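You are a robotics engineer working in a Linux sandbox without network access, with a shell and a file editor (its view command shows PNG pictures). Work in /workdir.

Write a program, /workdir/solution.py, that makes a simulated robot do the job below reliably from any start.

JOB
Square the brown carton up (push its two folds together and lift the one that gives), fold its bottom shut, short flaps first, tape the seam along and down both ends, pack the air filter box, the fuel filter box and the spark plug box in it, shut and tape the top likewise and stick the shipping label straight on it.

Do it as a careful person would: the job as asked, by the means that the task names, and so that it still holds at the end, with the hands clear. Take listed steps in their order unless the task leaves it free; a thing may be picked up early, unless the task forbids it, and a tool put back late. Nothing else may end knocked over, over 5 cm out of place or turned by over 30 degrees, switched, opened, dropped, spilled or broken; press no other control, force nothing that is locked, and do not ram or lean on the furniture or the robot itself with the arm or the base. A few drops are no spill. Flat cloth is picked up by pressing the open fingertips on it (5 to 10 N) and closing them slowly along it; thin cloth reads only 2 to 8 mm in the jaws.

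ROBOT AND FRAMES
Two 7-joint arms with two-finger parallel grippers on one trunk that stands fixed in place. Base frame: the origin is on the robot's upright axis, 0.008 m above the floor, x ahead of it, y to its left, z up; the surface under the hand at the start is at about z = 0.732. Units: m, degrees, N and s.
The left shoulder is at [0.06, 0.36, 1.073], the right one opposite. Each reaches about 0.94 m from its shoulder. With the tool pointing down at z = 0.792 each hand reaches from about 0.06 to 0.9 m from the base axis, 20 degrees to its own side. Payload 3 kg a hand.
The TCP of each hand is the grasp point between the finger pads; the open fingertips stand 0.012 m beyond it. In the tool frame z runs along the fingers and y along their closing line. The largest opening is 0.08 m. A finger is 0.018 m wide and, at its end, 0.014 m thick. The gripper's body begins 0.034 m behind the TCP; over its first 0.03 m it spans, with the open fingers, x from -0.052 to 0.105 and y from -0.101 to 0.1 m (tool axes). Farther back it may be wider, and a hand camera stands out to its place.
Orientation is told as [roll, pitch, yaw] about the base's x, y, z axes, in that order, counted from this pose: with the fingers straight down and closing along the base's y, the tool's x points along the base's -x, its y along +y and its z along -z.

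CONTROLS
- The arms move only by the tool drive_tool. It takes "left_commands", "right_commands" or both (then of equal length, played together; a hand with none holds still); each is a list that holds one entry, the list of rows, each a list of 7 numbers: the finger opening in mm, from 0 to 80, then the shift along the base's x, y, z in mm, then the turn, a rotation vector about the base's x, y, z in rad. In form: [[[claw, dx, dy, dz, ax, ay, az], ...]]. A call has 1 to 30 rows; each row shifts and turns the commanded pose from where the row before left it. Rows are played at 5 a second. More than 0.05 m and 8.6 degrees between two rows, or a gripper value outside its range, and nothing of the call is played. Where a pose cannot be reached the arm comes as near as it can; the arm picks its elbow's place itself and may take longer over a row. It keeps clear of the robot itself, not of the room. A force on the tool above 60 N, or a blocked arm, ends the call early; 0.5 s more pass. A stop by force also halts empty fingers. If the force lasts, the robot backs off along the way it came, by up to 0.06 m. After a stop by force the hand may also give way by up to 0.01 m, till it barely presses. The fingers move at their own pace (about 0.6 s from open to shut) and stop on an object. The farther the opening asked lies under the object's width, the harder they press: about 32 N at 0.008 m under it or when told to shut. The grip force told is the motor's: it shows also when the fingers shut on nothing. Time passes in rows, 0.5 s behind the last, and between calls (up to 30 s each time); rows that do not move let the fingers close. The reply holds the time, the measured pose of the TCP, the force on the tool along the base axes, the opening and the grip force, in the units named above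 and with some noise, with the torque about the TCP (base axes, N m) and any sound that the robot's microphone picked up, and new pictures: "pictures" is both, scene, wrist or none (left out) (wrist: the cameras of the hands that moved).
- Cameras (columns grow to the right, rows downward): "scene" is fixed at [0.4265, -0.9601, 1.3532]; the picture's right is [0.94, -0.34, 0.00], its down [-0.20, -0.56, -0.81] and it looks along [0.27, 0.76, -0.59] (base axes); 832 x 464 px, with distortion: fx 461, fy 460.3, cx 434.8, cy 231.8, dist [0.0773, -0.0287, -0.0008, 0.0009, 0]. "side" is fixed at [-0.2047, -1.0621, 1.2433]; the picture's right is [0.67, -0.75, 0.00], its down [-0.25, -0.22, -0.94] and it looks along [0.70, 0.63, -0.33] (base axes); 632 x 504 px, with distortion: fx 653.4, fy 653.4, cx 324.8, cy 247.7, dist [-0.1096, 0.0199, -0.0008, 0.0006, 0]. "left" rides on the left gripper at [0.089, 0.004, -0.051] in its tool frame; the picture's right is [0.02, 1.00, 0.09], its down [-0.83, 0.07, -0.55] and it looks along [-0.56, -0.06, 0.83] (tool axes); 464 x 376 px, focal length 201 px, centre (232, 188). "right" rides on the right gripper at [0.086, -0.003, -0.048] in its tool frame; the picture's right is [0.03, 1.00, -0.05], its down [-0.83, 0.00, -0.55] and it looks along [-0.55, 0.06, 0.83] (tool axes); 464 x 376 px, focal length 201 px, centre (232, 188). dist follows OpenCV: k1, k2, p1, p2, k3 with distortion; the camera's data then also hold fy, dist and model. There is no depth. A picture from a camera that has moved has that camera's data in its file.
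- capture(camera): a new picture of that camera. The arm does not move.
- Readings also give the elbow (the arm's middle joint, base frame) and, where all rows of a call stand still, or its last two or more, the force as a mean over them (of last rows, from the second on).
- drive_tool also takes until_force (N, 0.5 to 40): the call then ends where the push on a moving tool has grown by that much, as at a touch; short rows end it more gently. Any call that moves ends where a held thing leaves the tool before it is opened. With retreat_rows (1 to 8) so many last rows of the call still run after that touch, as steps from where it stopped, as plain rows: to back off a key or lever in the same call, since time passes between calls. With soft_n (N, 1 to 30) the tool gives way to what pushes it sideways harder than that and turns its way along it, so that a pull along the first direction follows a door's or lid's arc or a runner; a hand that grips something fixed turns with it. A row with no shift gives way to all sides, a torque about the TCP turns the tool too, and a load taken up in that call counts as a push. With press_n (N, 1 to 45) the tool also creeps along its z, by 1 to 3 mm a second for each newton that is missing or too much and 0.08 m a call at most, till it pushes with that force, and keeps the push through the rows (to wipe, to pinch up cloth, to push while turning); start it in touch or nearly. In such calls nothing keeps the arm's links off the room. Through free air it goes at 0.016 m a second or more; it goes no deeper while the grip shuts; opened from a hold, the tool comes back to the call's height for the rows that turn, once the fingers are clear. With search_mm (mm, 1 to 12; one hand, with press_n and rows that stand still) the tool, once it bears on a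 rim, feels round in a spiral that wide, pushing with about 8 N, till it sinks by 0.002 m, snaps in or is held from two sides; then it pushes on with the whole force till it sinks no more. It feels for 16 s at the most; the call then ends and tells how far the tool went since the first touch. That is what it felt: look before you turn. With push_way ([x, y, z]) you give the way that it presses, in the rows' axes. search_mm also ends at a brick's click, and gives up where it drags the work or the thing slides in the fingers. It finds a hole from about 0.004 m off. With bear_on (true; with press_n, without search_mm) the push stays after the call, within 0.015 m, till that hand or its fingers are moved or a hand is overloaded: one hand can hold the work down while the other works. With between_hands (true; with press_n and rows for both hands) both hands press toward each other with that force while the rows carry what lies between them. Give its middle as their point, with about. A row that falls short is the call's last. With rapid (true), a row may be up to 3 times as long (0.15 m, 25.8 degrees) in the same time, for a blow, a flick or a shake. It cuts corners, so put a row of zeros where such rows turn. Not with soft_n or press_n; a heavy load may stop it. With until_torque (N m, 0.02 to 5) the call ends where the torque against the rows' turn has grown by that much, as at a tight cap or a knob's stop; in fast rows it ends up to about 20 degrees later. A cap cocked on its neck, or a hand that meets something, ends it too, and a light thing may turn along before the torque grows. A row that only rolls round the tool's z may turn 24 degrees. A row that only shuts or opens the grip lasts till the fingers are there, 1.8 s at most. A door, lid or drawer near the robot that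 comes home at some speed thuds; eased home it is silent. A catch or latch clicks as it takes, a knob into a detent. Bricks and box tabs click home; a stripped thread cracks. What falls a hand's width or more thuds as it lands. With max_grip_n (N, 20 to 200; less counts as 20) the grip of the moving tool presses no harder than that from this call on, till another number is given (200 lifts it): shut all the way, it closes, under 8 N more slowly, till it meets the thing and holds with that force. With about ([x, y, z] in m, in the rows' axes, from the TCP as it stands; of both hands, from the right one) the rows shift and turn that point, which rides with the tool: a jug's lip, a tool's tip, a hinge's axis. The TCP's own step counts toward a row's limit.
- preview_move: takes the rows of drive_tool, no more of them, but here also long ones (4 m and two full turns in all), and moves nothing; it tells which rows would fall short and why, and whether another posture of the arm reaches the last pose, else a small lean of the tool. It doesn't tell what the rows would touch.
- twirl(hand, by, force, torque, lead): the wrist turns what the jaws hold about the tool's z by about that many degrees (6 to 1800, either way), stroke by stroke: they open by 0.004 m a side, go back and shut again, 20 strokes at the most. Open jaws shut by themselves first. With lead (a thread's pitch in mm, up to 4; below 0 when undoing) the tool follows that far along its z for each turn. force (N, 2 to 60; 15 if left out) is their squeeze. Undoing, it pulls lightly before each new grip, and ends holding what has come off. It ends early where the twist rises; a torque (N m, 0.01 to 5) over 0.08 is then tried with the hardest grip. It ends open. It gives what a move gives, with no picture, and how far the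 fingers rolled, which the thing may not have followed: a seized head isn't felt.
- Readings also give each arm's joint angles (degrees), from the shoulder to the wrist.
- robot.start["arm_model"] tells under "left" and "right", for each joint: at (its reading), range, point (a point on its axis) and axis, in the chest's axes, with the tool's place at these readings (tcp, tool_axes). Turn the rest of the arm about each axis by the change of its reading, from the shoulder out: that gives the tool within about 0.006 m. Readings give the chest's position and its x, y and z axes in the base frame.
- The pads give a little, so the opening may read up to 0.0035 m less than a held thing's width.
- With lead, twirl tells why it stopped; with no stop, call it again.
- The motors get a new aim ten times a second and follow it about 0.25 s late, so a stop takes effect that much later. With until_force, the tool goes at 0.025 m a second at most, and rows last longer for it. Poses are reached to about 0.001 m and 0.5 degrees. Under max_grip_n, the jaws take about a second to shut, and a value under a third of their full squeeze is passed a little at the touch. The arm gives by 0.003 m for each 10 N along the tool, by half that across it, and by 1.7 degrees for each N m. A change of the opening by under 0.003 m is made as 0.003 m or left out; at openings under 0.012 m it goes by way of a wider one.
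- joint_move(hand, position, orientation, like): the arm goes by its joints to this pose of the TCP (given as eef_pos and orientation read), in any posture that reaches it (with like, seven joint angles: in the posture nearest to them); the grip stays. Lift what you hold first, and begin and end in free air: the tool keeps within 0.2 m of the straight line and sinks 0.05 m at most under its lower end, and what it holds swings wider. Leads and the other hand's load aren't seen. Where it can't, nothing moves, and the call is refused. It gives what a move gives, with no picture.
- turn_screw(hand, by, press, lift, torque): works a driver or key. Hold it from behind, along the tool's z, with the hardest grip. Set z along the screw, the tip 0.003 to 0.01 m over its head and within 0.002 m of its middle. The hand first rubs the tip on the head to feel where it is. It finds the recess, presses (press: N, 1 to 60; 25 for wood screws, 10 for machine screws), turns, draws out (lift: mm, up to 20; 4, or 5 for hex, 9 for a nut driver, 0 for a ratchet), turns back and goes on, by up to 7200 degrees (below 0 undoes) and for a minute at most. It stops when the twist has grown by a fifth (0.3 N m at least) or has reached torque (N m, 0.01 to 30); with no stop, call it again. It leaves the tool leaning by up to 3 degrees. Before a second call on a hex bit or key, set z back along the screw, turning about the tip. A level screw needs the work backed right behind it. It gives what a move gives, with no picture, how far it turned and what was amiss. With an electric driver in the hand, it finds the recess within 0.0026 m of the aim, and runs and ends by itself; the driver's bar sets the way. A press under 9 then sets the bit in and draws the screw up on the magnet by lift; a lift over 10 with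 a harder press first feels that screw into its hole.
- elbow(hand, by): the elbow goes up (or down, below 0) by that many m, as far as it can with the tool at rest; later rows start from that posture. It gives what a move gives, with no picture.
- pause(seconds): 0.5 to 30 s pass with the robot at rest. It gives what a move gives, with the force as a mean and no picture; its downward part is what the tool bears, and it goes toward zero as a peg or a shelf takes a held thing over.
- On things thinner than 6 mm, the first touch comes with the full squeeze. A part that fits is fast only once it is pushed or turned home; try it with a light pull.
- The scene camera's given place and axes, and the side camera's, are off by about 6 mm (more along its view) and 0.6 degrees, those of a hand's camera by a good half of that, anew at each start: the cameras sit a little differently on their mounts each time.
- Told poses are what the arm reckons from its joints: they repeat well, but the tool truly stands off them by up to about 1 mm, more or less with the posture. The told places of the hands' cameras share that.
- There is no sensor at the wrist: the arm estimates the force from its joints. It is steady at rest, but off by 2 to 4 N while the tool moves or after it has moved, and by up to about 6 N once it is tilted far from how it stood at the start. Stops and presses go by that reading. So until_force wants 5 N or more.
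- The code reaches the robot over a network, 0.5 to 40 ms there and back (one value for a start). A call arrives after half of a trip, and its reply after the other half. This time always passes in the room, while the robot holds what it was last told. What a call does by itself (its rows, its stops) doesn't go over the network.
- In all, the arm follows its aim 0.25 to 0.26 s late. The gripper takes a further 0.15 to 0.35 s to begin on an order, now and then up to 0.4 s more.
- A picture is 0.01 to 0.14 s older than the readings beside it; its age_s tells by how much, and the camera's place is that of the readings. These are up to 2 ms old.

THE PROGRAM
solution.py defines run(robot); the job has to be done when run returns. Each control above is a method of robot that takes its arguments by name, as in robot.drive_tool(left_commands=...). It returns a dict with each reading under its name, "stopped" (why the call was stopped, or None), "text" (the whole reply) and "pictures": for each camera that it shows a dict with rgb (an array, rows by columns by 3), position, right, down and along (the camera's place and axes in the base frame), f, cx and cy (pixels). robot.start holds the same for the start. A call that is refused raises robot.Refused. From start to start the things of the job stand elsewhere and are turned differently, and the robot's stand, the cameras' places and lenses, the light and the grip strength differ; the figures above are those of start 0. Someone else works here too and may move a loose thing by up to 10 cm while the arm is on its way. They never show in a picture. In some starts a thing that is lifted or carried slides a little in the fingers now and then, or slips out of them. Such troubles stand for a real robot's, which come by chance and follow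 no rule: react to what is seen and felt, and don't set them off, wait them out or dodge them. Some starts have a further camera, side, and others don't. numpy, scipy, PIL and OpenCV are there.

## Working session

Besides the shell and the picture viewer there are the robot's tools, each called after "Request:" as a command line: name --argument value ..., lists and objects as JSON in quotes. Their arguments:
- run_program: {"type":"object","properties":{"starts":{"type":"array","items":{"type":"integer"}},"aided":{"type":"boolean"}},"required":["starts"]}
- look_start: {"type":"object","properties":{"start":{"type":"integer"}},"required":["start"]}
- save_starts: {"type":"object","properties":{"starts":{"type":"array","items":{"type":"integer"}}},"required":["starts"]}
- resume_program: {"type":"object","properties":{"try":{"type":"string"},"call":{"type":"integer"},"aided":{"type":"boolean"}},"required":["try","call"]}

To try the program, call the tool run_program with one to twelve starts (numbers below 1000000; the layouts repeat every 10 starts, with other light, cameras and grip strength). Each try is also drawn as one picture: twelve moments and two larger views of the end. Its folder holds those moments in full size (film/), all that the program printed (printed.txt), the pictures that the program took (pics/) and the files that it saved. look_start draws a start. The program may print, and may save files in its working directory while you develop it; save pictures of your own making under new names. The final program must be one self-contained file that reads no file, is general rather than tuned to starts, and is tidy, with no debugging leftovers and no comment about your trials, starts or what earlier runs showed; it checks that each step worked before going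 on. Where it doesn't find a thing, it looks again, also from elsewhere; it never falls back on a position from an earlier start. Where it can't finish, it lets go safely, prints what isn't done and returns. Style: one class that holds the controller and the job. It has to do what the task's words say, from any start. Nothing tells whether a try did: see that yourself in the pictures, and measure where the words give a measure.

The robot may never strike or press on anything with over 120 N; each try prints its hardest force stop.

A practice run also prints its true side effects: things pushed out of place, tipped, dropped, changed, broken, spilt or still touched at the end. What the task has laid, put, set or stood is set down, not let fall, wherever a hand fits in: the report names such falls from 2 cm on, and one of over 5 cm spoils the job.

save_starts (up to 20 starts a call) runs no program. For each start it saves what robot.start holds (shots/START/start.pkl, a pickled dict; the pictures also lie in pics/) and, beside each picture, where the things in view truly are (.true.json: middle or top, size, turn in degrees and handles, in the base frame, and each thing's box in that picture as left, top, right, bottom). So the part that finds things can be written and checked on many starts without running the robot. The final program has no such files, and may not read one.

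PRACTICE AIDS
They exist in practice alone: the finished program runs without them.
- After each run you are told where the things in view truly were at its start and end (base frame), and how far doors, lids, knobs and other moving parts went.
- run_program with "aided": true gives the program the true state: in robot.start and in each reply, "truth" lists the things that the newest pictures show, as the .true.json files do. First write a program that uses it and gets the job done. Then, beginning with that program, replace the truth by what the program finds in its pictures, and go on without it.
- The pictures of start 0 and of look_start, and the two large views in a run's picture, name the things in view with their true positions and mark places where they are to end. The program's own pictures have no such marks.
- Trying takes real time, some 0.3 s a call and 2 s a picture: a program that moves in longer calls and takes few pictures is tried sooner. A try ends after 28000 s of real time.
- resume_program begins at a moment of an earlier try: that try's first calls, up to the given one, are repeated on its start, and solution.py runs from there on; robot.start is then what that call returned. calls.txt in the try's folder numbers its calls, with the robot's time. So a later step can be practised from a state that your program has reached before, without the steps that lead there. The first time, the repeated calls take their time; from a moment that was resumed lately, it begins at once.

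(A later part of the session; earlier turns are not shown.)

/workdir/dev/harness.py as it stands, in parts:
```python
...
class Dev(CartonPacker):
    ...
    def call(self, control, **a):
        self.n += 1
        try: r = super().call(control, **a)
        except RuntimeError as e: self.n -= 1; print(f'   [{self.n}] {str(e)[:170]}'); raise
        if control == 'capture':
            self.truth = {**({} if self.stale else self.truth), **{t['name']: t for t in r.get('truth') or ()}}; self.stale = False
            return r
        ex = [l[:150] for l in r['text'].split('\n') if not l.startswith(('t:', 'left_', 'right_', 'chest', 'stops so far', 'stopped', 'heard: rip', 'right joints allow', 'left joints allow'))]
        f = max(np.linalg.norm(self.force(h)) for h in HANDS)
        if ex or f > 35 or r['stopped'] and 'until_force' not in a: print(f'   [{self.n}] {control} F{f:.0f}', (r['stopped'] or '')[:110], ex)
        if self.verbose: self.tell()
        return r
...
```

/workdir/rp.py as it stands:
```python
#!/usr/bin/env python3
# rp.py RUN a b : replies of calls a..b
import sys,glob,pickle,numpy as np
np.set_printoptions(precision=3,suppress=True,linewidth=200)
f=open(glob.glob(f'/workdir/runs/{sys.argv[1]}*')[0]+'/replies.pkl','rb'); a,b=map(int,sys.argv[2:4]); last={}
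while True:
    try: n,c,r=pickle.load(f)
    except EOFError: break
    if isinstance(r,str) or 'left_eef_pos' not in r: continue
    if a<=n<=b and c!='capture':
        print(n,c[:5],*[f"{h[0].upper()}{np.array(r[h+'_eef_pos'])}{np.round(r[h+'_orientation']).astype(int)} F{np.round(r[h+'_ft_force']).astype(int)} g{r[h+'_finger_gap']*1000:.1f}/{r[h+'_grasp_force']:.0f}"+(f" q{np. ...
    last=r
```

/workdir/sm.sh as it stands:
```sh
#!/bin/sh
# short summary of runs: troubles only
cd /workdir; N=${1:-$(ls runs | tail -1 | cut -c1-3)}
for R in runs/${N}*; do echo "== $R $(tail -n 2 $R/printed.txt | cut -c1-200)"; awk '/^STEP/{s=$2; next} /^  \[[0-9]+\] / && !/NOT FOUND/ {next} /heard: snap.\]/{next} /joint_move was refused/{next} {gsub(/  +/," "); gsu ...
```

Request:
run_program --starts '[100,101,102,103,104,105,106,107,108,109]'

```text
start 100: the program ran to its end; ended at 1423 s after 686 calls; force stops 0; side effects: none; picture: runs/109_start100/film.png
truly, at the start (base frame, m): brown carton middle [0.66, -0.335, 0.734], turned -97.0 degrees; air filter box middle [0.63, -0.12, 0.751], turned -107.0 degrees; brown carton inside top [0.615, -0.33, 0.81], turned -97.0 degrees; fuel filter box middle [0.738, -0.162, 0.751], turned 170.0 degrees; spark plug box middle [0.693, 0.0, 0.745], turned 77.0 degrees; shipping label middle [0.796, -0.023, 0.807], turned -119.0 degrees; brown carton back bottom flap middle [0.553, -0.473, 0.743], turned to 0.0 degrees (shut 90.0, open 0.0); brown carton front bottom flap middle [0.571, -0.324, 0.734], turned to 0.0 degrees (shut 90.0, open 0.0); brown carton left bottom flap middle [0.58, -0.29, 0.74], turned to 0.0 degrees (shut 90.0, open 0.0); brown carton right bottom flap middle [0.552, -0.508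, 0.736], turned to -0.0 degrees (shut 90.0, open 0.0); label feeder middle [0.819, -0.035, 0.769], turned -119.0 degrees; brown carton back wall middle [0.641, -0.484, 0.743], turned to 178.0 degrees (shut 90.0, open 0.0); brown carton left wall middle [0.664, -0.301, 0.74], turned to 2.0 degrees (shut 90.0, open 0.0); brown carton right wall middle [0.636, -0.519, 0.736], turned to 2.0 degrees (shut 90.0, open 0.0); brown carton back top flap middle [0.729, -0.495, 0.743], turned to 0.0 degrees (shut 90.0, open 0.0); brown carton front top flap middle [0.748, -0.347, 0.734], turned to 0.0 degrees (shut 90.0, open 0.0)
truly, at the end (base frame, m): brown carton middle [0.634, -0.241, 0.784], turned 178.0 degrees; air filter box middle [0.647, -0.161, 0.756], turned -93.0 degrees; fuel filter box middle [0.645, -0.167, 0.793], turned -92.0 degrees; spark plug box middle [0.584, -0.163, 0.752], turned -90.0 degrees; shipping label middle [0.633, -0.137, 0.837], turned -93.0 degrees; brown carton front top flap middle [0.635, -0.203, 0.835], turned to 90.3 degrees (shut 90.0, open 0.0); brown carton right top flap middle [0.56, -0.16, 0.828], turned to 94.6 degrees (shut 90.0, open 0.0); brown carton right wall middle [0.522, -0.16, 0.784], turned to 88.0 degrees (shut 90.0, open 0.0); brown carton back top flap middle [0.633, -0.126, 0.835], turned to 90.4 degrees (shut 90.0, open 0.0); brown carton right bottom flap middle [0.56, -0.16, 0.737], turned to 89.7 degrees (shut 90.0, open 0.0); brown carton left top flap middle [0.708, -0.168, 0.83], turned to 91.0 degrees (shut 90.0, open 0.0); brown carton front bottom flap middle [0.635, -0.203, 0.734], turned to 90.0 degrees (shut 90.0, open 0.0)
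truly, parts that move: brown carton back bottom flap turns from 90 (shut) to 0 (open) degrees: 0 at the start, -87.1 to 90.4 on the way, 90 at the end; brown carton front bottom flap turns from 90 (shut) to 0 (open) degrees: 0 at the start, -88.5 to 90.4 on the way, 90 at the end; brown carton left bottom flap turns from 90 (shut) to 0 (open) degrees: 0 at the start, 0 to 154.2 on the way, 89.7 at the end; brown carton right bottom flap turns from 90 (shut) to 0 (open) degrees: -0 at the start, -0 to 149.4 on the way, 89.7 at the end; brown carton back wall turns from 90 (shut) to 0 (open) degrees: 178 at the start, 45.3 to 178 on the way, 92 at the end; brown carton left wall turns from 90 (shut) to 0 (open) degrees: 2 at the start, 2 to 134.7 on the way, 88 at the end; brown carton right wall turns from 90 (shut) to 0 (open) degrees: 2 at the start, 2 to 134.7 on the way, 88 at the end; brown carton back top flap turns from 90 (shut) to 0 (open) degrees: 0 at the start, -86.8 to 90.4 on the way, 90.4 at the end

start 101: the program ran to its end; ended at 1397 s after 647 calls; force stops 3, the hardest at 84 N; side effects: none; picture: runs/109_start101/film.png
truly, at the start (base frame, m): brown carton middle [0.755, -0.373, 0.745], turned -107.0 degrees; air filter box middle [0.618, -0.2, 0.762], turned 130.0 degrees; brown carton inside top [0.712, -0.359, 0.822], turned -107.0 degrees; fuel filter box middle [0.798, -0.079, 0.762], turned -23.0 degrees; spark plug box middle [0.736, -0.163, 0.757], turned -96.0 degrees; shipping label middle [0.918, -0.122, 0.819], turned -97.0 degrees; brown carton back bottom flap middle [0.626, -0.489, 0.754], turned to 0.0 degrees (shut 90.0, open 0.0); brown carton front bottom flap middle [0.67, -0.346, 0.745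], turned to 0.0 degrees (shut 90.0, open 0.0); brown carton left bottom flap middle [0.684, -0.314, 0.752], turned to 0.0 degrees (shut 90.0, open 0.0); brown carton right bottom flap middle [0.619, -0.524, 0.748], turned to -0.0 degrees (shut 90.0, open 0.0); brown carton back wall middle [0.71, -0.516, 0.754], turned to 178.0 degrees (shut 90.0, open 0.0); label feeder middle [0.944, -0.126, 0.781], turned -97.0 degrees; brown carton left wall middle [0.766, -0.339, 0.752], turned to 2.0 degrees (shut 90.0, open 0.0)
truly, at the end (base frame, m): brown carton middle [0.668, -0.017, 0.796], turned 172.0 degrees; air filter box middle [0.696, 0.08, 0.768], turned 82.0 degrees; brown carton inside top [0.679, 0.059, 0.751], turned 172.0 degrees; fuel filter box middle [0.641, 0.079, 0.795], turned 87.0 degrees; spark plug box middle [0.634, 0.101, 0.764], turned -98.0 degrees; shipping label middle [0.678, 0.086, 0.848], turned -98.0 degrees; brown carton right top flap middle [0.604, 0.07, 0.842], turned to 91.9 degrees (shut 90.0, open 0.0); brown carton right wall middle [0.566, 0.075, 0.796], turned to 88.5 degrees (shut 90.0, open 0.0); brown carton back top flap middle [0.68, 0.097, 0.846], turned to 90.4 degrees (shut 90.0, open 0.0); brown carton back wall middle [0.686, 0.135, 0.796], turned to 91.5 degrees (shut 90.0, open 0.0)
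truly, parts that move: brown carton back bottom flap turns from 90 (shut) to 0 (open) degrees: 0 at the start, -87.8 to 90.4 on the way, 90 at the end; brown carton front bottom flap turns from 90 (shut) to 0 (open) degrees: 0 at the start, -88.4 to 90.4 on the way, 90 at the end; brown carton left bottom flap turns from 90 (shut) to 0 (open) degrees: 0 at the start, 0 to 150.4 on the way, 89.7 at the end; brown carton right bottom flap turns from 90 (shut) to 0 (open) degrees: -0 at the start, -0 to 152.5 on the way, 89.7 at the end; brown carton back wall turns from 90 (shut) to 0 (open) degrees: 178 at the start, 45.6 to 178 on the way, 91.5 at the end; brown carton left wall turns from 90 (shut) to 0 (open) degrees: 2 at the start, 2 to 134.4 on the way, 88.5 at the end; brown carton right wall turns from 90 (shut) to 0 (open) degrees: 2 at the start, 2 to 134.4 on the way, 88.5 at the end; brown carton back top flap turns from 90 (shut) to 0 (open) degrees: 0 at the start, -87 to 90.4 on the way, 90.4 at the end

start 102: the program ran to its end; ended at 380 s after 256 calls; force stops 0; side effects: none; picture: runs/109_start102/film.png
truly, at the start (base frame, m): brown carton middle [0.738, -0.039, 0.744], turned -107.0 degrees; air filter box middle [0.62, 0.221, 0.761], turned 145.0 degrees; brown carton inside top [0.695, -0.026, 0.821], turned -107.0 degrees; fuel filter box middle [0.765, 0.164, 0.761], turned 137.0 degrees; spark plug box middle [0.752, 0.316, 0.756], turned 100.0 degrees; shipping label middle [0.933, 0.18, 0.817], turned -78.0 degrees; brown carton back bottom flap middle [0.609, -0.156, 0.753], turned to 0.0 degrees (shut 90.0, open 0.0); brown carton right bottom flap middle [0.603, -0.191, 0.747], turned to -0.0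 degrees (shut 90.0, open 0.0); brown carton back wall middle [0.694, -0.182, 0.753], turned to 178.0 degrees (shut 90.0, open 0.0); brown carton right wall middle [0.684, -0.216, 0.747], turned to 2.0 degrees (shut 90.0, open 0.0); brown carton front bottom flap middle [0.653, -0.013, 0.744], turned to 0.0 degrees (shut 90.0, open 0.0); brown carton back top flap middle [0.779, -0.208, 0.753], turned to 0.0 degrees (shut 90.0, open 0.0); brown carton right top flap middle [0.765, -0.24, 0.747], turned to -0.0 degrees (shut 90.0, open 0.0); brown carton left bottom flap middle [0.667, 0.02, 0.751], turned to 0.0 degrees (shut 90.0, open 0.0); brown carton left wall middle [0.748, -0.005, 0.751], turned to 2.0 degrees (shut 90.0, open 0.0); brown carton front top flap middle [0.823, -0.064, 0.744], turned to 0.0 degrees (shut 90.0, open 0.0)
truly, at the end (base frame, m): air filter box middle [0.564, 0.31, 0.761], turned 114.0 degrees; brown carton inside top [0.695, -0.026, 0.821], turned -107.0 degrees; fuel filter box middle [0.684, 0.359, 0.761], turned -155.0 degrees; spark plug box middle [0.804, 0.338, 0.756], turned 99.0 degrees; shipping label middle [0.933, 0.18, 0.817], turned -78.0 degrees; brown carton back wall middle [0.694, -0.182, 0.753], turned to 178.0 degrees (shut 90.0, open 0.0); brown carton right wall middle [0.684, -0.216, 0.747], turned to 2.0 degrees (shut 90.0, open 0.0); brown carton back top flap middle [0.779, -0.208, 0.753], turned to 0.0 degrees (shut 90.0, open 0.0); brown carton back bottom flap middle [0.609, -0.156, 0.753], turned to 0.0 degrees (shut 90.0, open 0.0); brown carton right top flap middle [0.765, -0.24, 0.747], turned to -0.0 degrees (shut 90.0, open 0.0); brown carton right bottom flap middle [0.603, -0.191, 0.747],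 turned to -0.0 degrees (shut 90.0, open 0.0); red tape gun middle [0.979, -0.478, 0.771], turned -15.0 degrees; brown carton front top flap middle [0.823, -0.064, 0.744], turned to 0.0 degrees (shut 90.0, open 0.0); brown carton left wall middle [0.748, -0.005, 0.751], turned to 2.0 degrees (shut 90.0, open 0.0); brown carton front bottom flap middle [0.653, -0.013, 0.744], turned to 0.0 degrees (shut 90.0, open 0.0); brown carton left top flap middle [0.829, -0.03, 0.751], turned to 0.0 degrees (shut 90.0, open 0.0)
truly, parts that move: brown carton back bottom flap turns from 90 (shut) to 0 (open) degrees: 0 at the start, 0 to 0 on the way, 0 at the end; brown carton right bottom flap turns from 90 (shut) to 0 (open) degrees: -0 at the start, -0 to -0 on the way, -0 at the end; brown carton back wall turns from 90 (shut) to 0 (open) degrees: 178 at the start, 178 to 178 on the way, 178 at the end; brown carton right wall turns from 90 (shut) to 0 (open) degrees: 2 at the start, 2 to 2 on the way, 2 at the end; brown carton front bottom flap turns from 90 (shut) to 0 (open) degrees: 0 at the start, 0 to 0 on the way, 0 at the end; brown carton back top flap turns from 90 (shut) to 0 (open) degrees: 0 at the start, 0 to 0 on the way, 0 at the end; brown carton right top flap turns from 90 (shut) to 0 (open) degrees: -0 at the start, -0 to -0 on the way, -0 at the end; brown carton left bottom flap turns from 90 (shut) to 0 (open) degrees: 0 at the start, 0 to 0 on the way, 0 at the end

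start 103: the program ran to its end; ended at 1246 s after 572 calls; force stops 0; side effects: none; picture: runs/109_start103/film.png
truly, at the start (base frame, m): brown carton middle [0.74, 0.001, 0.749], turned -104.0 degrees; air filter box middle [0.659, 0.205, 0.767], turned -112.0 degrees; brown carton inside top [0.696, 0.012, 0.825], turned -104.0 degrees; fuel filter box middle [0.793, 0.19, 0.767], turned 109.0 degrees; spark plug box middle [0.747, 0.299, 0.761], turned 175.0 degrees; shipping label middle [0.91, 0.198, 0.822], turned -93.0 degrees; brown carton back bottom flap middle [0.618, -0.124, 0.758], turned to 0.0 degrees (shut 90.0, open 0.0); brown carton right bottom flap middle [0.613, -0.159, 0.751], turned to -0.0 degrees (shut 90.0, open 0.0); brown carton back wall middle [0.704, -0.145, 0.758], turned to 178.0 degrees (shut 90.0, open 0.0); brown carton right wall middle [0.696, -0.179, 0.751], turned to 2.0 degrees (shut 90.0, open 0.0); brown carton front bottom flap middle [0.653, 0.022, 0.749], turned to 0.0 degrees (shut 90.0, open 0.0); brown carton right top flap middle [0.778, -0.199, 0.751], turned to -0.0 degrees (shut 90.0, open 0.0); brown carton back top flap middle [0.79, -0.166, 0.758], turned to 0.0 degrees (shut 90.0, open 0.0); brown carton left bottom flap middle [0.665, 0.055, 0.755], turned to 0.0 degrees (shut 90.0, open 0.0); brown carton left wall middle [0.748, 0.035, 0.755], turned to 2.0 degrees (shut 90.0, open 0.0); brown carton front top flap middle [0.826, -0.02, 0.749], turned to 0.0 degrees (shut 90.0, open 0.0)
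truly, at the end (base frame, m): brown carton middle [0.659, -0.152, 0.799], turned 166.0 degrees; air filter box middle [0.691, -0.08, 0.773], turned 76.0 degrees; brown carton inside top [0.677, -0.077, 0.755], turned 166.0 degrees; fuel filter box middle [0.685, -0.079, 0.813], turned 77.0 degrees; spark plug box middle [0.625, -0.063, 0.768], turned -103.0 degrees; shipping label middle [0.677, -0.052, 0.852], turned -103.0 degrees; brown carton front top flap middle [0.668, -0.115, 0.85], turned to 90.3 degrees (shut 90.0, open 0.0); brown carton right top flap middle [0.603, -0.058, 0.843], turned to 94.5 degrees (shut 90.0, open 0.0)
truly, parts that move: brown carton back bottom flap turns from 90 (shut) to 0 (open) degrees: 0 at the start, -87.4 to 90.3 on the way, 90 at the end; brown carton right bottom flap turns from 90 (shut) to 0 (open) degrees: -0 at the start, -0 to 148.1 on the way, 89.7 at the end; brown carton back wall turns from 90 (shut) to 0 (open) degrees: 178 at the start, 45 to 178 on the way, 92.1 at the end; brown carton right wall turns from 90 (shut) to 0 (open) degrees: 2 at the start, 2 to 135 on the way, 87.9 at the end; brown carton front bottom flap turns from 90 (shut) to 0 (open) degrees: 0 at the start, -87.6 to 90.4 on the way, 90 at the end; brown carton right top flap turns from 90 (shut) to 0 (open) degrees: -0 at the start, -0.3 to 155.3 on the way, 94.5 at the end; brown carton back top flap turns from 90 (shut) to 0 (open) degrees: 0 at the start, -86.7 to 90.5 on the way, 90.4 at the end; brown carton left bottom flap turns from 90 (shut) to 0 (open) degrees: 0 at the start, 0 to 153.2 on the way, 89.7 at the end

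start 104: the program ran to its end; ended at 1272 s after 573 calls; force stops 0; side effects: none; picture: runs/109_start104/film.png
truly, at the start (base frame, m): brown carton middle [0.715, -0.127, 0.746], turned -93.0 degrees; air filter box middle [0.621, 0.074, 0.764], turned 13.0 degrees; brown carton inside top [0.671, -0.124, 0.823], turned -93.0 degrees; fuel filter box middle [0.771, 0.091, 0.764], turned -116.0 degrees; spark plug box middle [0.753, 0.312, 0.758], turned -92.0 degrees; shipping label middle [0.873, 0.174, 0.82], turned -87.0 degrees; brown carton back bottom flap middle [0.619, -0.272, 0.755], turned to 0.0 degrees (shut 90.0, open 0.0); brown carton front bottom flap middle [0.627, -0.122, 0.746], turned to 0.0 degrees (shut 90.0, open 0.0); brown carton left bottom flap middle [0.633, -0.087, 0.753], turned to 0.0 degrees (shut 90.0, open 0.0); brown carton right bottom flap middle [0.621, -0.307, 0.749], turned to -0.0 degrees (shut 90.0, open 0.0); brown carton back wall middle [0.707, -0.277, 0.755], turned to 178.0 degrees (shut 90.0, open 0.0); brown carton left wall middle [0.717, -0.092, 0.753], turned to 2.0 degrees (shut 90.0, open 0.0); brown carton right wall middle [0.705, -0.312, 0.749], turned to 2.0 degrees (shut 90.0, open 0.0); label feeder middle [0.899, 0.175, 0.782], turned -87.0 degrees; brown carton back top flap middle [0.796, -0.281, 0.755], turned to 0.0 degrees (shut 90.0, open 0.0); brown carton front top flap middle [0.804, -0.132, 0.746], turned to 0.0 degrees (shut 90.0, open 0.0)
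truly, at the end (base frame, m): brown carton middle [0.656, -0.087, 0.797], turned 172.0 degrees; air filter box middle [0.682, -0.014, 0.77], turned -97.0 degrees; brown carton inside top [0.667, -0.011, 0.752], turned 172.0 degrees; fuel filter box middle [0.679, -0.011, 0.809], turned -98.0 degrees; spark plug box middle [0.617, -0.004, 0.765], turned -97.0 degrees; shipping label middle [0.665, 0.012, 0.849], turned -98.0 degrees
truly, parts that move: brown carton back bottom flap turns from 90 (shut) to 0 (open) degrees: 0 at the start, -88.2 to 90.4 on the way, 90 at the end; brown carton front bottom flap turns from 90 (shut) to 0 (open) degrees: 0 at the start, -86.7 to 90.4 on the way, 90 at the end; brown carton left bottom flap turns from 90 (shut) to 0 (open) degrees: 0 at the start, 0 to 154.8 on the way, 89.7 at the end; brown carton right bottom flap turns from 90 (shut) to 0 (open) degrees: -0 at the start, -0 to 148.1 on the way, 89.7 at the end; brown carton back wall turns from 90 (shut) to 0 (open) degrees: 178 at the start, 45 to 178 on the way, 91 at the end; brown carton left wall turns from 90 (shut) to 0 (open) degrees: 2 at the start, 2 to 135 on the way, 89 at the end; brown carton right wall turns from 90 (shut) to 0 (open) degrees: 2 at the start, 2 to 135 on the way, 89 at the end; brown carton back top flap turns from 90 (shut) to 0 (open) degrees: 0 at the start, -87.1 to 90.5 on the way, 90.4 at the end

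start 105: the program ran to its end; ended at 453 s after 288 calls; force stops 0; side effects: none; picture: runs/109_start105/film.png
truly, at the start (base frame, m): brown carton middle [0.7, -0.16, 0.742], turned -59.0 degrees; air filter box middle [0.595, 0.088, 0.761], turned 113.0 degrees; brown carton inside top [0.662, -0.183, 0.818], turned -59.0 degrees; fuel filter box middle [0.834, 0.032, 0.761], turned 166.0 degrees; spark plug box middle [0.685, 0.201, 0.755], turned -113.0 degrees; shipping label middle [0.905, 0.225, 0.815], turned -95.0 degrees; brown carton front bottom flap middle [0.624, -0.206, 0.742], turned to 0.0 degrees (shut 90.0, open 0.0); brown carton left bottom flap middle [0.609, -0.174, 0.748], turned to 0.0 degrees (shut 90.0, open 0.0); brown carton back bottom flap middle [0.701, -0.335, 0.751], turned to 0.0 degrees (shut 90.0, open 0.0); brown carton left wall middle [0.682, -0.13, 0.748], turned to 2.0 degrees (shut 90.0, open 0.0); brown carton back wall middle [0.777, -0.289, 0.751], turned to 178.0 degrees (shut 90.0, open 0.0); brown carton right bottom flap middle [0.723, -0.363, 0.744], turned to -0.0 degrees (shut 90.0, open 0.0); brown carton right wall middle [0.796, -0.319, 0.744], turned to 2.0 degrees (shut 90.0, open 0.0); brown carton left top flap middle [0.755, -0.087, 0.748], turned to 0.0 degrees (shut 90.0, open 0.0); brown carton front top flap middle [0.776, -0.115, 0.742], turned to 0.0 degrees (shut 90.0, open 0.0); brown carton back top flap middle [0.854, -0.243, 0.751], turned to 0.0 degrees (shut 90.0, open 0.0)
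truly, at the end (base frame, m): air filter box middle [0.588, 0.335, 0.761], turned 113.0 degrees; brown carton inside top [0.662, -0.183, 0.818], turned -59.0 degrees; fuel filter box middle [0.804, 0.289, 0.761], turned 166.0 degrees; spark plug box middle [0.708, 0.334, 0.755], turned -113.0 degrees; shipping label middle [0.905, 0.225, 0.815], turned -95.0 degrees; red tape gun middle [0.948, -0.549, 0.769], turned -24.0 degrees; brown carton right bottom flap middle [0.723, -0.363, 0.744], turned to -0.0 degrees (shut 90.0, open 0.0); brown carton right wall middle [0.796, -0.319, 0.744], turned to 2.0 degrees (shut 90.0, open 0.0); brown carton right top flap middle [0.868, -0.275, 0.744], turned to -0.0 degrees (shut 90.0, open 0.0); brown carton back bottom flap middle [0.701, -0.335, 0.751], turned to 0.0 degrees (shut 90.0, open 0.0); brown carton back wall middle [0.777, -0.289, 0.751], turned to 178.0 degrees (shut 90.0, open 0.0); brown carton back top flap middle [0.854, -0.243, 0.751], turned to 0.0 degrees (shut 90.0, open 0.0); brown carton left bottom flap middle [0.609, -0.174, 0.748], turned to 0.0 degrees (shut 90.0, open 0.0); brown carton front bottom flap middle [0.624, -0.206, 0.742], turned to 0.0 degrees (shut 90.0, open 0.0); brown carton left wall middle [0.682, -0.13, 0.748], turned to 2.0 degrees (shut 90.0, open 0.0); brown carton left top flap middle [0.755, -0.087, 0.748], turned to 0.0 degrees (shut 90.0, open 0.0)
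truly, parts that move: brown carton front bottom flap turns from 90 (shut) to 0 (open) degrees: 0 at the start, 0 to 0 on the way, 0 at the end; brown carton left bottom flap turns from 90 (shut) to 0 (open) degrees: 0 at the start, 0 to 0 on the way, 0 at the end; brown carton back bottom flap turns from 90 (shut) to 0 (open) degrees: 0 at the start, 0 to 0 on the way, 0 at the end; brown carton left wall turns from 90 (shut) to 0 (open) degrees: 2 at the start, 2 to 2 on the way, 2 at the end; brown carton back wall turns from 90 (shut) to 0 (open) degrees: 178 at the start, 178 to 178 on the way, 178 at the end; brown carton right bottom flap turns from 90 (shut) to 0 (open) degrees: -0 at the start, -0 to -0 on the way, -0 at the end; brown carton right wall turns from 90 (shut) to 0 (open) degrees: 2 at the start, 2 to 2 on the way, 2 at the end; brown carton left top flap turns from 90 (shut) to 0 (open) degrees: 0 at the start, 0 to 0 on the way, 0 at the end

start 106: the program ran to its end; ended at 1341 s after 613 calls; force stops 0; side effects: none; picture: runs/109_start106/film.png
truly, at the start (base frame, m): brown carton middle [0.703, -0.138, 0.747], turned -86.0 degrees; air filter box middle [0.68, 0.252, 0.765], turned 167.0 degrees; brown carton inside top [0.658, -0.141, 0.824], turned -86.0 degrees; fuel filter box middle [0.796, 0.106, 0.765], turned 158.0 degrees; spark plug box middle [0.667, 0.14, 0.759], turned 64.0 degrees; shipping label middle [0.857, 0.215, 0.821], turned -112.0 degrees; brown carton back bottom flap middle [0.625, -0.294, 0.756], turned to 0.0 degrees (shut 90.0, open 0.0); brown carton right bottom flap middle [0.632, -0.328, 0.75], turned to -0.0 degrees (shut 90.0, open 0.0); brown carton back wall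 middle [0.714, -0.287, 0.756], turned to 178.0 degrees (shut 90.0, open 0.0); brown carton front bottom flap middle [0.614, -0.144, 0.747], turned to 0.0 degrees (shut 90.0, open 0.0); brown carton right wall middle [0.716, -0.322, 0.75], turned to 2.0 degrees (shut 90.0, open 0.0); brown carton left bottom flap middle [0.616, -0.109, 0.754], turned to 0.0 degrees (shut 90.0, open 0.0); brown carton left wall middle [0.7, -0.103, 0.754], turned to 2.0 degrees (shut 90.0, open 0.0); brown carton back top flap middle [0.802, -0.281, 0.756], turned to 0.0 degrees (shut 90.0, open 0.0); brown carton right top flap middle [0.801, -0.316, 0.75], turned to -0.0 degrees (shut 90.0, open 0.0); brown carton front top flap middle [0.791, -0.131, 0.747], turned to 0.0 degrees (shut 90.0, open 0.0)
truly, at the end (base frame, m): brown carton middle [0.641, -0.177, 0.798], turned 169.0 degrees; air filter box middle [0.671, -0.106, 0.771], turned -99.0 degrees; brown carton inside top [0.656, -0.102, 0.753], turned 169.0 degrees; fuel filter box middle [0.666, -0.102, 0.81], turned 79.0 degrees; spark plug box middle [0.604, -0.094, 0.766], turned 81.0 degrees; shipping label middle [0.656, -0.077, 0.85], turned -101.0 degrees; brown carton front top flap middle [0.648, -0.14, 0.848], turned to 90.3 degrees (shut 90.0, open 0.0); brown carton right top flap middle [0.581, -0.086, 0.841], turned to 95.0 degrees (shut 90.0, open 0.0); brown carton right wall middle [0.543, -0.08, 0.798], turned to 88.2 degrees (shut 90.0, open 0.0)
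truly, parts that move: brown carton back bottom flap turns from 90 (shut) to 0 (open) degrees: 0 at the start, -87.9 to 90.4 on the way, 90 at the end; brown carton right bottom flap turns from 90 (shut) to 0 (open) degrees: -0 at the start, -0 to 146.7 on the way, 89.7 at the end; brown carton back wall turns from 90 (shut) to 0 (open) degrees: 178 at the start, 45 to 178 on the way, 91.8 at the end; brown carton front bottom flap turns from 90 (shut) to 0 (open) degrees: 0 at the start, -88.1 to 90.5 on the way, 90 at the end; brown carton right wall turns from 90 (shut) to 0 (open) degrees: 2 at the start, 2 to 135 on the way, 88.2 at the end; brown carton left bottom flap turns from 90 (shut) to 0 (open) degrees: 0 at the start, 0 to 155.9 on the way, 89.7 at the end; brown carton left wall turns from 90 (shut) to 0 (open) degrees: 2 at the start, 2 to 135 on the way, 88.2 at the end; brown carton back top flap turns from 90 (shut) to 0 (open) degrees: 0 at the start, -86.4 to 90.4 on the way, 90.4 at the end

start 107: the program ran to its end; ended at 1582 s after 855 calls; force stops 0; side effects: none; picture: runs/109_start107/film.png
truly, at the start (base frame, m): brown carton middle [0.726, -0.034, 0.739], turned -82.0 degrees; air filter box middle [0.591, 0.195, 0.759], turned 64.0 degrees; brown carton inside top [0.682, -0.04, 0.816], turned -82.0 degrees; fuel filter box middle [0.64, 0.332, 0.759], turned 108.0 degrees; spark plug box middle [0.894, 0.14, 0.752], turned 132.0 degrees; shipping label middle [0.85, 0.282, 0.812], turned -80.0 degrees; brown carton back bottom flap middle [0.659, -0.195, 0.748], turned to 0.0 degrees (shut 90.0, open 0.0); brown carton front bottom flap middle [0.638, -0.047, 0.739], turned to 0.0 degrees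 (shut 90.0, open 0.0); brown carton right bottom flap middle [0.668, -0.229, 0.742], turned to -0.0 degrees (shut 90.0, open 0.0); brown carton back wall middle [0.747, -0.182, 0.748], turned to 178.0 degrees (shut 90.0, open 0.0); brown carton left bottom flap middle [0.637, -0.011, 0.746], turned to 0.0 degrees (shut 90.0, open 0.0); brown carton right wall middle [0.752, -0.217, 0.742], turned to 2.0 degrees (shut 90.0, open 0.0); brown carton left wall middle [0.721, 0.001, 0.746], turned to 2.0 degrees (shut 90.0, open 0.0); brown carton back top flap middle [0.835, -0.17, 0.748], turned to 0.0 degrees (shut 90.0, open 0.0); brown carton right top flap middle [0.836, -0.205, 0.742], turned to -0.0 degrees (shut 90.0, open 0.0); brown carton front top flap middle [0.814, -0.021, 0.739], turned to 0.0 degrees (shut 90.0, open 0.0)
truly, at the end (base frame, m): brown carton middle [0.643, -0.105, 0.79], turned -180.0 degrees; air filter box middle [0.564, 0.337, 0.759], turned 64.0 degrees; brown carton inside top [0.642, -0.028, 0.745], turned -180.0 degrees; fuel filter box middle [0.708, 0.36, 0.759], turned 108.0 degrees; spark plug box middle [0.897, 0.135, 0.752], turned 133.0 degrees; shipping label middle [0.85, 0.282, 0.812], turned -80.0 degrees; brown carton back top flap middle [0.637, 0.077, 0.866], turned to -47.6 degrees (shut 90.0, open 0.0); brown carton right top flap middle [0.528, -0.029, 0.875], turned to 0.0 degrees (shut 90.0, open 0.0); brown carton left top flap middle [0.752, -0.028, 0.875], turned to 0.0 degrees (shut 90.0, open 0.0); brown carton front top flap middle [0.643, -0.134, 0.865], turned to -50.1 degrees (shut 90.0, open 0.0); brown carton back wall middle [0.637, 0.049, 0.79], turned to 92.1 degrees (shut 90.0, open 0.0); brown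 carton right wall middle [0.528, -0.028, 0.79], turned to 87.9 degrees (shut 90.0, open 0.0); brown carton left wall middle [0.752, -0.028, 0.79], turned to 87.9 degrees (shut 90.0, open 0.0); brown carton back bottom flap middle [0.637, 0.01, 0.739], turned to 90.2 degrees (shut 90.0, open 0.0); brown carton right bottom flap middle [0.566, -0.027, 0.743], turned to 89.9 degrees (shut 90.0, open 0.0); brown carton left bottom flap middle [0.714, -0.029, 0.743], turned to 89.9 degrees (shut 90.0, open 0.0)
truly, parts that move: brown carton back bottom flap turns from 90 (shut) to 0 (open) degrees: 0 at the start, -88.1 to 90.4 on the way, 90.2 at the end; brown carton front bottom flap turns from 90 (shut) to 0 (open) degrees: 0 at the start, -87.7 to 90.4 on the way, 90.2 at the end; brown carton right bottom flap turns from 90 (shut) to 0 (open) degrees: -0 at the start, -0 to 151.6 on the way, 89.9 at the end; brown carton back wall turns from 90 (shut) to 0 (open) degrees: 178 at the start, 45 to 178 on the way, 92.1 at the end; brown carton left bottom flap turns from 90 (shut) to 0 (open) degrees: 0 at the start, 0 to 151.4 on the way, 89.9 at the end; brown carton right wall turns from 90 (shut) to 0 (open) degrees: 2 at the start, 2 to 135 on the way, 87.9 at the end; brown carton left wall turns from 90 (shut) to 0 (open) degrees: 2 at the start, 2 to 135 on the way, 87.9 at the end; brown carton back top flap turns from 90 (shut) to 0 (open) degrees: 0 at the start, -86.4 to 0.4 on the way, -47.6 at the end

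start 108: the program ran to its end; ended at 1279 s after 591 calls; force stops 0; side effects: none; picture: runs/109_start108/film.png
truly, at the start (base frame, m): brown carton middle [0.662, -0.298, 0.745], turned -68.0 degrees; air filter box middle [0.61, 0.009, 0.763], turned 96.0 degrees; brown carton inside top [0.62, -0.314, 0.822], turned -68.0 degrees; fuel filter box middle [0.884, -0.201, 0.763], turned -73.0 degrees; spark plug box middle [0.716, -0.054, 0.757], turned -37.0 degrees; shipping label middle [0.905, -0.04, 0.819], turned -90.0 degrees; brown carton front bottom flap middle [0.579, -0.331, 0.745], turned to 0.0 degrees (shut 90.0, open 0.0); brown carton left bottom flap middle [0.57, -0.297, 0.752], turned to 0.0 degrees (shut 90.0, open 0.0); brown carton back bottom flap middle [0.634, -0.47, 0.754], turned to 0.0 degrees (shut 90.0, open 0.0); brown carton right bottom flap middle [0.65, -0.501, 0.748], turned to -0.0 degrees (shut 90.0, open 0.0); brown carton left wall middle [0.649, -0.265, 0.752], turned to 2.0 degrees (shut 90.0, open 0.0); brown carton back wall middle [0.717, -0.438, 0.754], turned to 178.0 degrees (shut 90.0, open 0.0); brown carton right wall middle [0.729, -0.47, 0.748], turned to 2.0 degrees (shut 90.0, open 0.0); red tape gun middle [0.668, -0.672, 0.772], turned 47.0 degrees; brown carton left top flap middle [0.728, -0.234, 0.752], turned to 0.0 degrees (shut 90.0, open 0.0); brown carton front top flap middle [0.744, -0.266, 0.745], turned to 0.0 degrees (shut 90.0, open 0.0)
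truly, at the end (base frame, m): brown carton middle [0.628, 0.045, 0.796], turned 169.0 degrees; air filter box middle [0.656, 0.118, 0.768], turned -101.0 degrees; fuel filter box middle [0.651, 0.118, 0.806], turned -101.0 degrees; spark plug box middle [0.591, 0.131, 0.764], turned -101.0 degrees; shipping label middle [0.643, 0.145, 0.848], turned -101.0 degrees; brown carton right top flap middle [0.568, 0.136, 0.839], turned to 94.8 degrees (shut 90.0, open 0.0); brown carton right wall middle [0.53, 0.142, 0.796], turned to 88.2 degrees (shut 90.0, open 0.0); brown carton back top flap middle [0.645, 0.159, 0.846], turned to 90.4 degrees (shut 90.0, open 0.0); brown carton back wall middle [0.653, 0.197, 0.796], turned to 91.8 degrees (shut 90.0, open 0.0); brown carton right bottom flap middle [0.568, 0.136, 0.749], turned to 89.7 degrees (shut 90.0, open 0.0); red tape gun middle [0.671, -0.673, 0.772], turned 45.0 degrees; brown carton front top flap middle [0.635, 0.082, 0.846], turned to 90.3 degrees (shut 90.0, open 0.0); brown carton back bottom flap middle [0.645, 0.159, 0.745], turned to 90.0 degrees (shut 90.0, open 0.0)
truly, parts that move: brown carton front bottom flap turns from 90 (shut) to 0 (open) degrees: 0 at the start, -87.8 to 90.4 on the way, 90 at the end; brown carton left bottom flap turns from 90 (shut) to 0 (open) degrees: 0 at the start, 0 to 155.3 on the way, 89.7 at the end; brown carton back bottom flap turns from 90 (shut) to 0 (open) degrees: 0 at the start, -86.7 to 90.4 on the way, 90 at the end; brown carton right bottom flap turns from 90 (shut) to 0 (open) degrees: -0 at the start, -0 to 147.9 on the way, 89.7 at the end; brown carton left wall turns from 90 (shut) to 0 (open) degrees: 2 at the start, 2 to 134.8 on the way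, 88.2 at the end; brown carton back wall turns from 90 (shut) to 0 (open) degrees: 178 at the start, 45.2 to 178 on the way, 91.8 at the end; brown carton right wall turns from 90 (shut) to 0 (open) degrees: 2 at the start, 2 to 134.8 on the way, 88.2 at the end; brown carton left top flap turns from 90 (shut) to 0 (open) degrees: 0 at the start, 0 to 145.4 on the way, 91 at the end

start 109: the program ran to its end; ended at 1285 s after 692 calls; force stops 3, the hardest at 67 N; side effects: none; picture: runs/109_start109/film.png
truly, at the start (base frame, m): brown carton middle [0.72, -0.077, 0.74], turned -84.0 degrees; air filter box middle [0.787, 0.089, 0.76], turned 13.0 degrees; brown carton inside top [0.676, -0.082, 0.817], turned -84.0 degrees; fuel filter box middle [0.902, 0.119, 0.76], turned -57.0 degrees; spark plug box middle [0.595, 0.175, 0.753], turned 97.0 degrees; shipping label middle [0.841, 0.24, 0.813], turned -88.0 degrees; brown carton back bottom flap middle [0.647, -0.235, 0.749], turned to 0.0 degrees (shut 90.0, open 0.0); brown carton right bottom flap middle [0.655, -0.27, 0.743], turned to -0.0 degrees (shut 90.0, open 0.0); brown carton front bottom flap middle [0.632, -0.086, 0.74], turned to 0.0 degrees (shut 90.0, open 0.0); brown carton left bottom flap middle [0.632, -0.051, 0.746], turned to 0.0 degrees (shut 90.0, open 0.0); brown carton back wall middle [0.736, -0.226, 0.749], turned to 178.0 degrees (shut 90.0, open 0.0); brown carton right wall middle [0.739, -0.261, 0.743], turned to 2.0 degrees (shut 90.0, open 0.0); label feeder middle [0.867, 0.241, 0.776], turned -88.0 degrees; brown carton left wall middle [0.717, -0.042, 0.746], turned to 2.0 degrees (shut 90.0, open 0.0); brown carton back top flap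 middle [0.824, -0.217, 0.749], turned to 0.0 degrees (shut 90.0, open 0.0); brown carton right top flap middle [0.824, -0.252, 0.743], turned to -0.0 degrees (shut 90.0, open 0.0)
truly, at the end (base frame, m): brown carton middle [0.626, -0.213, 0.791], turned 171.0 degrees; air filter box middle [0.653, -0.139, 0.766], turned -99.0 degrees; brown carton inside top [0.639, -0.137, 0.746], turned 171.0 degrees; fuel filter box middle [0.884, 0.045, 0.76], turned -38.0 degrees; spark plug box middle [0.585, -0.126, 0.761], turned 82.0 degrees; shipping label middle [0.863, 0.155, 0.813], turned -113.0 degrees; label feeder middle [0.887, 0.145, 0.776], turned -113.0 degrees; brown carton back top flap middle [0.651, -0.031, 0.865], turned to -51.5 degrees (shut 90.0, open 0.0); brown carton right top flap middle [0.526, -0.119, 0.876], turned to -0.9 degrees (shut 90.0, open 0.0); brown carton left top flap middle [0.747, -0.155, 0.876], turned to 0.0 degrees (shut 90.0, open 0.0); brown carton back wall middle [0.647, -0.061, 0.791], turned to 91.8 degrees (shut 90.0, open 0.0); brown carton front top flap middle [0.622, -0.241, 0.867], turned to -48.1 degrees (shut 90.0, open 0.0); brown carton left wall middle [0.747, -0.155, 0.791], turned to 88.2 degrees (shut 90.0, open 0.0); brown carton right wall middle [0.526, -0.119, 0.791], turned to 88.2 degrees (shut 90.0, open 0.0); brown carton left bottom flap middle [0.709, -0.15, 0.744], turned to 89.9 degrees (shut 90.0, open 0.0); brown carton back bottom flap middle [0.64, -0.099, 0.74], turned to 90.2 degrees (shut 90.0, open 0.0)
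truly, parts that move: brown carton back bottom flap turns from 90 (shut) to 0 (open) degrees: 0 at the start, -87.8 to 90.4 on the way, 90.2 at the end; brown carton right bottom flap turns from 90 (shut) to 0 (open) degrees: -0 at the start, -0 to 151.3 on the way, 89.9 at the end; brown carton front bottom flap turns from 90 (shut) to 0 (open) degrees: 0 at the start, -87.6 to 90.4 on the way, 90.2 at the end; brown carton left bottom flap turns from 90 (shut) to 0 (open) degrees: 0 at the start, 0 to 151.8 on the way, 89.9 at the end; brown carton back wall turns from 90 (shut) to 0 (open) degrees: 178 at the start, 45 to 178 on the way, 91.8 at the end; brown carton right wall turns from 90 (shut) to 0 (open) degrees: 2 at the start, 2 to 135 on the way, 88.2 at the end; brown carton left wall turns from 90 (shut) to 0 (open) degrees: 2 at the start, 2 to 135 on the way, 88.2 at the end; brown carton back top flap turns from 90 (shut) to 0 (open) degrees: 0 at the start, -87.5 to 2 on the way, -51.5 at the end
```

```bash
cd /workdir; ./sm.sh 109 10
```

```text
== runs/109_start100 
13: [459] drive_tool F3 stopped in row 18 (left hand): the force on the tool changed by as much as was asked; the commanded pose now l ['the left wrist leant on something, u
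13:pack: the air filter box met something on its way in
13: [460] drive_tool F4 ['hardest press of base, trunk or arm so far: 56 N']
13: [461] drive_tool F3 ['hardest press of base, trunk or arm so far: 56 N']
13: [462] drive_tool F3 ['hardest press of base, trunk or arm so far: 56 N']
13: [463] drive_tool F1 ['hardest press of base, trunk or arm so far: 56 N']
13: [464] drive_tool F2 ['hardest press of base, trunk or arm so far: 56 N']
13: [465] drive_tool F5 ['hardest press of base, trunk or arm so far: 56 N']
13: [466] drive_tool F1 ['hardest press of base, trunk or arm so far: 56 N']
13: [467] drive_tool F2 ['hardest press of base, trunk or arm so far: 56 N']
== runs/109_start101 
12: [374] drive_tool F2 stopped in row 5 (right hand): the held thing left the tool; the commanded pose is now the measured one ['heard: thud']
12:pack: it slipped out of the fingers
13: [426] drive_tool F1 stopped in row 18 (left hand): the force on the tool changed by as much as was asked; the commanded pose now l ['the left wrist leant on something, u
13: [427] drive_tool F2 ['hardest press of base, trunk or arm so far: 49 N']
13: [428] drive_tool F1 ['hardest press of base, trunk or arm so far: 49 N']
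13: [429] drive_tool F2 ['hardest press of base, trunk or arm so far: 49 N']
14: [431] drive_tool F1 ['hardest press of base, trunk or arm so far: 49 N']
14: [432] joint_move F1 ['hardest press of base, trunk or arm so far: 49 N']
14: [433] joint_move F1 ['hardest press of base, trunk or arm so far: 49 N']
14: [435] joint_move F3 ['hardest press of base, trunk or arm so far: 49 N']
== runs/109_start102 
1: [91] drive_tool F3 stopped in row 12 (left hand): the held thing left the tool; the commanded pose is now the measured one []
1:clear_away: it slipped out of the fingers
1: [110] drive_tool F3 stopped in row 8 (left hand): the held thing left the tool; the commanded pose is now the measured one []
1:clear_away: it slipped out of the fingers
1:clear_away: the fingers met something over the gun
1: [152] drive_tool F4 ['right hand OOR: row 1 (row 1: the arm is stretched; short by 0.01 m and 0.0 degrees)']
1:clear_away: the gun cannot be got at
1: [165] drive_tool F3 ['right hand OOR: row 1 (row 1: the arm is stretched; short by 0.011 m and 0.0 degrees)']
1:clear_away: the gun cannot be got at
1:clear_away: the gun cannot be got at
== runs/109_start103 
13: [405] drive_tool F5 ['the left wrist leant on something, up to 33 N', 'hardest press of base, trunk or arm so far: 33 N']
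13: [406] drive_tool F3 ['the left wrist leant on something, up to 35 N', 'hardest press of base, trunk or arm so far: 35 N']
13: [407] drive_tool F3 ['the left wrist leant on something, up to 32 N', 'hardest press of base, trunk or arm so far: 35 N']
13: [408] drive_tool F4 ['hardest press of base, trunk or arm so far: 35 N']
14: [410] joint_move F2 ['hardest press of base, trunk or arm so far: 35 N']
14: [412] joint_move F3 ['hardest press of base, trunk or arm so far: 35 N']
14: [414] joint_move F3 ['hardest press of base, trunk or arm so far: 35 N']
14: [416] drive_tool F2 ['hardest press of base, trunk or arm so far: 35 N']
14: [417] drive_tool F2 ['hardest press of base, trunk or arm so far: 35 N']
14: [419] drive_tool F2 ['hardest press of base, trunk or arm so far: 35 N']
== runs/109_start104 
9: [244] drive_tool F22 ['right hand OOR: row 24 (row 24: joint 6 at its end (1 is at the shoulder); short by 0.004 m and 1.0 degrees']
13: [365] drive_tool F5 ['the left wrist leant on something, up to 28 N']
13: [366] drive_tool F2 ['the left wrist leant on something, up to 33 N', 'hardest press of base, trunk or arm so far: 33 N']
13: [367] drive_tool F3 ['the left wrist leant on something, up to 22 N', 'hardest press of base, trunk or arm so far: 33 N']
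13: [368] drive_tool F2 ['hardest press of base, trunk or arm so far: 33 N']
14: [370] joint_move F2 ['hardest press of base, trunk or arm so far: 33 N']
14: [372] joint_move F4 ['hardest press of base, trunk or arm so far: 33 N']
14: [374] joint_move F3 ['hardest press of base, trunk or arm so far: 33 N']
14: [376] drive_tool F3 ['hardest press of base, trunk or arm so far: 33 N']
14: [377] drive_tool F3 ['hardest press of base, trunk or arm so far: 33 N']
== runs/109_start105 
1:clear_away: the fingers met something over the gun
1:clear_away: the fingers met something over the gun
1:clear_away: the fingers met something over the gun
1:clear_away: the fingers met something over the gun
1:make_room: the fingers met something over the gun
1:clear_away: the fingers met something over the gun
1:clear_away: the fingers met something over the gun
1:clear_away: the fingers met something over the gun
1:clear_away: the fingers met something over the gun
1:make_room: the fingers met something over the gun
== runs/109_start106 
13: [382] drive_tool F2 stopped in row 18 (left hand): the force on the tool changed by as much as was asked; the commanded pose now l ['the left wrist leant on something, u
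13:pack: the air filter box met something on its way in
13: [383] drive_tool F2 ['the left wrist leant on something, up to 6 N', 'hardest press of base, trunk or arm so far: 68 N']
13: [384] drive_tool F2 ['hardest press of base, trunk or arm so far: 68 N']
13: [385] drive_tool F2 ['hardest press of base, trunk or arm so far: 68 N']
13: [386] drive_tool F2 ['hardest press of base, trunk or arm so far: 68 N']
13: [387] drive_tool F2 ['hardest press of base, trunk or arm so far: 68 N']
13: [388] drive_tool F4 ['hardest press of base, trunk or arm so far: 68 N']
13: [389] drive_tool F2 ['hardest press of base, trunk or arm so far: 68 N']
13: [390] drive_tool F2 ['hardest press of base, trunk or arm so far: 68 N']
== runs/109_start107 
9: [355] drive_tool F20 ['heard: snap, rip, snap']
12:pack: the spark plug box cannot be got at
12: [548] spark v[548] [0.0, 0.0, 0.0] NOT FOUND
12: [565] spark v[565] [0.0, 0.0, 0.0] NOT FOUND
12: [582] spark v[582] [0.0, 0.0, 0.0] NOT FOUND
12: [599] spark v[599] [0.0, 0.0, 0.0] NOT FOUND
12: [616] spark v[616] [0.0, 0.0, 0.0] NOT FOUND
12: [633] spark v[633] [0.0, 0.0, 0.0] NOT FOUND
12:pack: the spark plug box cannot be got at
12: [656] spark v[656] [0.0, 0.0, 0.0] NOT FOUND
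== runs/109_start108 
13: [409] drive_tool F8 ['the left wrist leant on something, up to 29 N']
13: [410] drive_tool F2 ['the left wrist leant on something, up to 29 N']
13: [411] drive_tool F3 ['the left wrist leant on something, up to 8 N']
22:END (call 591, t 1279, cpu 33)
== runs/109_start109 
0: [8] spark v[2, 4, 6, 8] [0.0, 0.0] NOT FOUND
1: [115] fuel f v[115] [0.0, 0.0, 0.0] NOT FOUND
12: [429] drive_tool F2 stopped in row 13 (left hand): the held thing left the tool; the commanded pose is now the measured one []
12:pack: it slipped out of the fingers
13: [539] drive_tool F2 ['the left wrist leant on something, up to 8 N']
13: [540] drive_tool F3 ['the left wrist leant on something, up to 13 N']
13: [541] drive_tool F1 ['the left wrist leant on something, up to 11 N']
14: [552] drive_tool F21 ['the left forearm leant on something, up to 6 N']
14: [553] drive_tool F6 stopped in row 2 (left hand): the force on the tool changed by as much as was asked; the commanded pose now li ['the left forearm leant on something,
14: [563] drive_tool F4 ['the left forearm leant on something, up to 4 N']
```

```bash
cd /workdir && sed -i "s#/heard: snap.\\\\\]/{next}#/heard: snap.\\\\]/{next} /F[0-9]+ +\\\\[.hardest press[^,]*, trunk[^,]*\\\\]/{next}#" sm.sh && sed -i "s/'left joints allow'))/'left joints allow', 'hardest press'))/" dev/harness.py && for s in 100 101 106; do ./sm.sh 109_start$s 14 | cut -c1-150; done; ./rp.py 109_start106 380 383 q; grep -A3 "^   \[382" runs/109_start106/log.txt | head -1 | cut -c140-400
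```

```text
== runs/109_start100 
13: [459] drive_tool F3 stopped in row 18 (left hand): the force on the tool changed by as much as was asked; the commanded pose now l ['the left wris
13:pack: the air filter box met something on its way in
13: [492] drive_tool F1 stopped in row 18 (left hand): the force on the tool changed by as much as was asked; the commanded pose now l ['the left wris
17: [602] drive_tool F16 ['heard: snap', 'hardest press of base, trunk or arm so far: 56 N']
22:END (call 686, t 1423, cpu 45)
== runs/109_start101 
12: [374] drive_tool F2 stopped in row 5 (right hand): the held thing left the tool; the commanded pose is now the measured one ['heard: thud']
12:pack: it slipped out of the fingers
13: [426] drive_tool F1 stopped in row 18 (left hand): the force on the tool changed by as much as was asked; the commanded pose now l ['the left wris
17: [534] drive_tool F19 ['heard: snap', 'hardest press of base, trunk or arm so far: 49 N']
18: [558] drive_tool F2 stopped in row 10 (left hand): the force on the tool changed by as much as was asked; the commanded pose now l ['hardest press
18: [560] drive_tool F3 stopped in row 21 (left hand): the force on the tool passed its limit at 84 N (the readings are from after the ['hardest press
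18:clear_feeder: stopped in row 21 (left hand): the force on the tool passed its limit at 84 N
18: [571] drive_tool F2 stopped in row 10 (left hand): the force on the tool changed by as much as was asked; the commanded pose now l ['hardest press
18: [573] drive_tool F1 stopped in row 21 (left hand): the force on the tool passed its limit at 69 N (the readings are from after the ['hardest press
18:clear_feeder: stopped in row 21 (left hand): the force on the tool passed its limit at 69 N
18: [584] drive_tool F3 stopped in row 10 (left hand): the force on the tool changed by as much as was asked; the commanded pose now l ['hardest press
18: [586] drive_tool F2 stopped in row 21 (left hand): the force on the tool passed its limit at 60 N (the readings are from after the ['heard: thud',
18:clear_feeder: stopped in row 21 (left hand): the force on the tool passed its limit at 60 N
18: [598] drive_tool F2 stopped in row 10 (right hand): the force on the tool changed by as much as was asked; the commanded pose now ['hardest press 
== runs/109_start106 
13: [382] drive_tool F2 stopped in row 18 (left hand): the force on the tool changed by as much as was asked; the commanded pose now l ['the left wris
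13:pack: the air filter box met something on its way in
13: [383] drive_tool F2 ['the left wrist leant on something, up to 6 N', 'hardest press of base, trunk or arm so far: 68 N']
13: [415] drive_tool F1 stopped in row 18 (left hand): the force on the tool changed by as much as was asked; the commanded pose now l ['the left wris
13:pack: the air filter box met something on its way in
13: [416] drive_tool F2 ['the left wrist leant on something, up to 8 N', 'hardest press of base, trunk or arm so far: 68 N']
13: [448] drive_tool F2 stopped in row 18 (left hand): the force on the tool changed by as much as was asked; the commanded pose now l ['the left wris
17: [549] drive_tool F19 ['heard: snap', 'hardest press of base, trunk or arm so far: 68 N']
22:END (call 613, t 1341, cpu 33)
381 drive L[ 0.644 -0.116  0.952][ 0 27 79] F[ 0  2 -1] g53.6/4 q[ 21  40  18  85  18  48 102] 
382 drive L[ 0.661 -0.12   0.798][-9 27 76] F[ 0  1 -1] g53.6/4 q[22 56 19 84 17 26 93] stopped in row 18 (left hand): the force on the to
383 drive L[ 0.658 -0.1    0.853][-9 27 76] F[ 0  1 -2] g53.6/3 q[19 47 20 90 18 29 93] 
 left wrist leant on something, up to 70 N', 'hardest press of base, trunk or arm so far: 68 N']
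```

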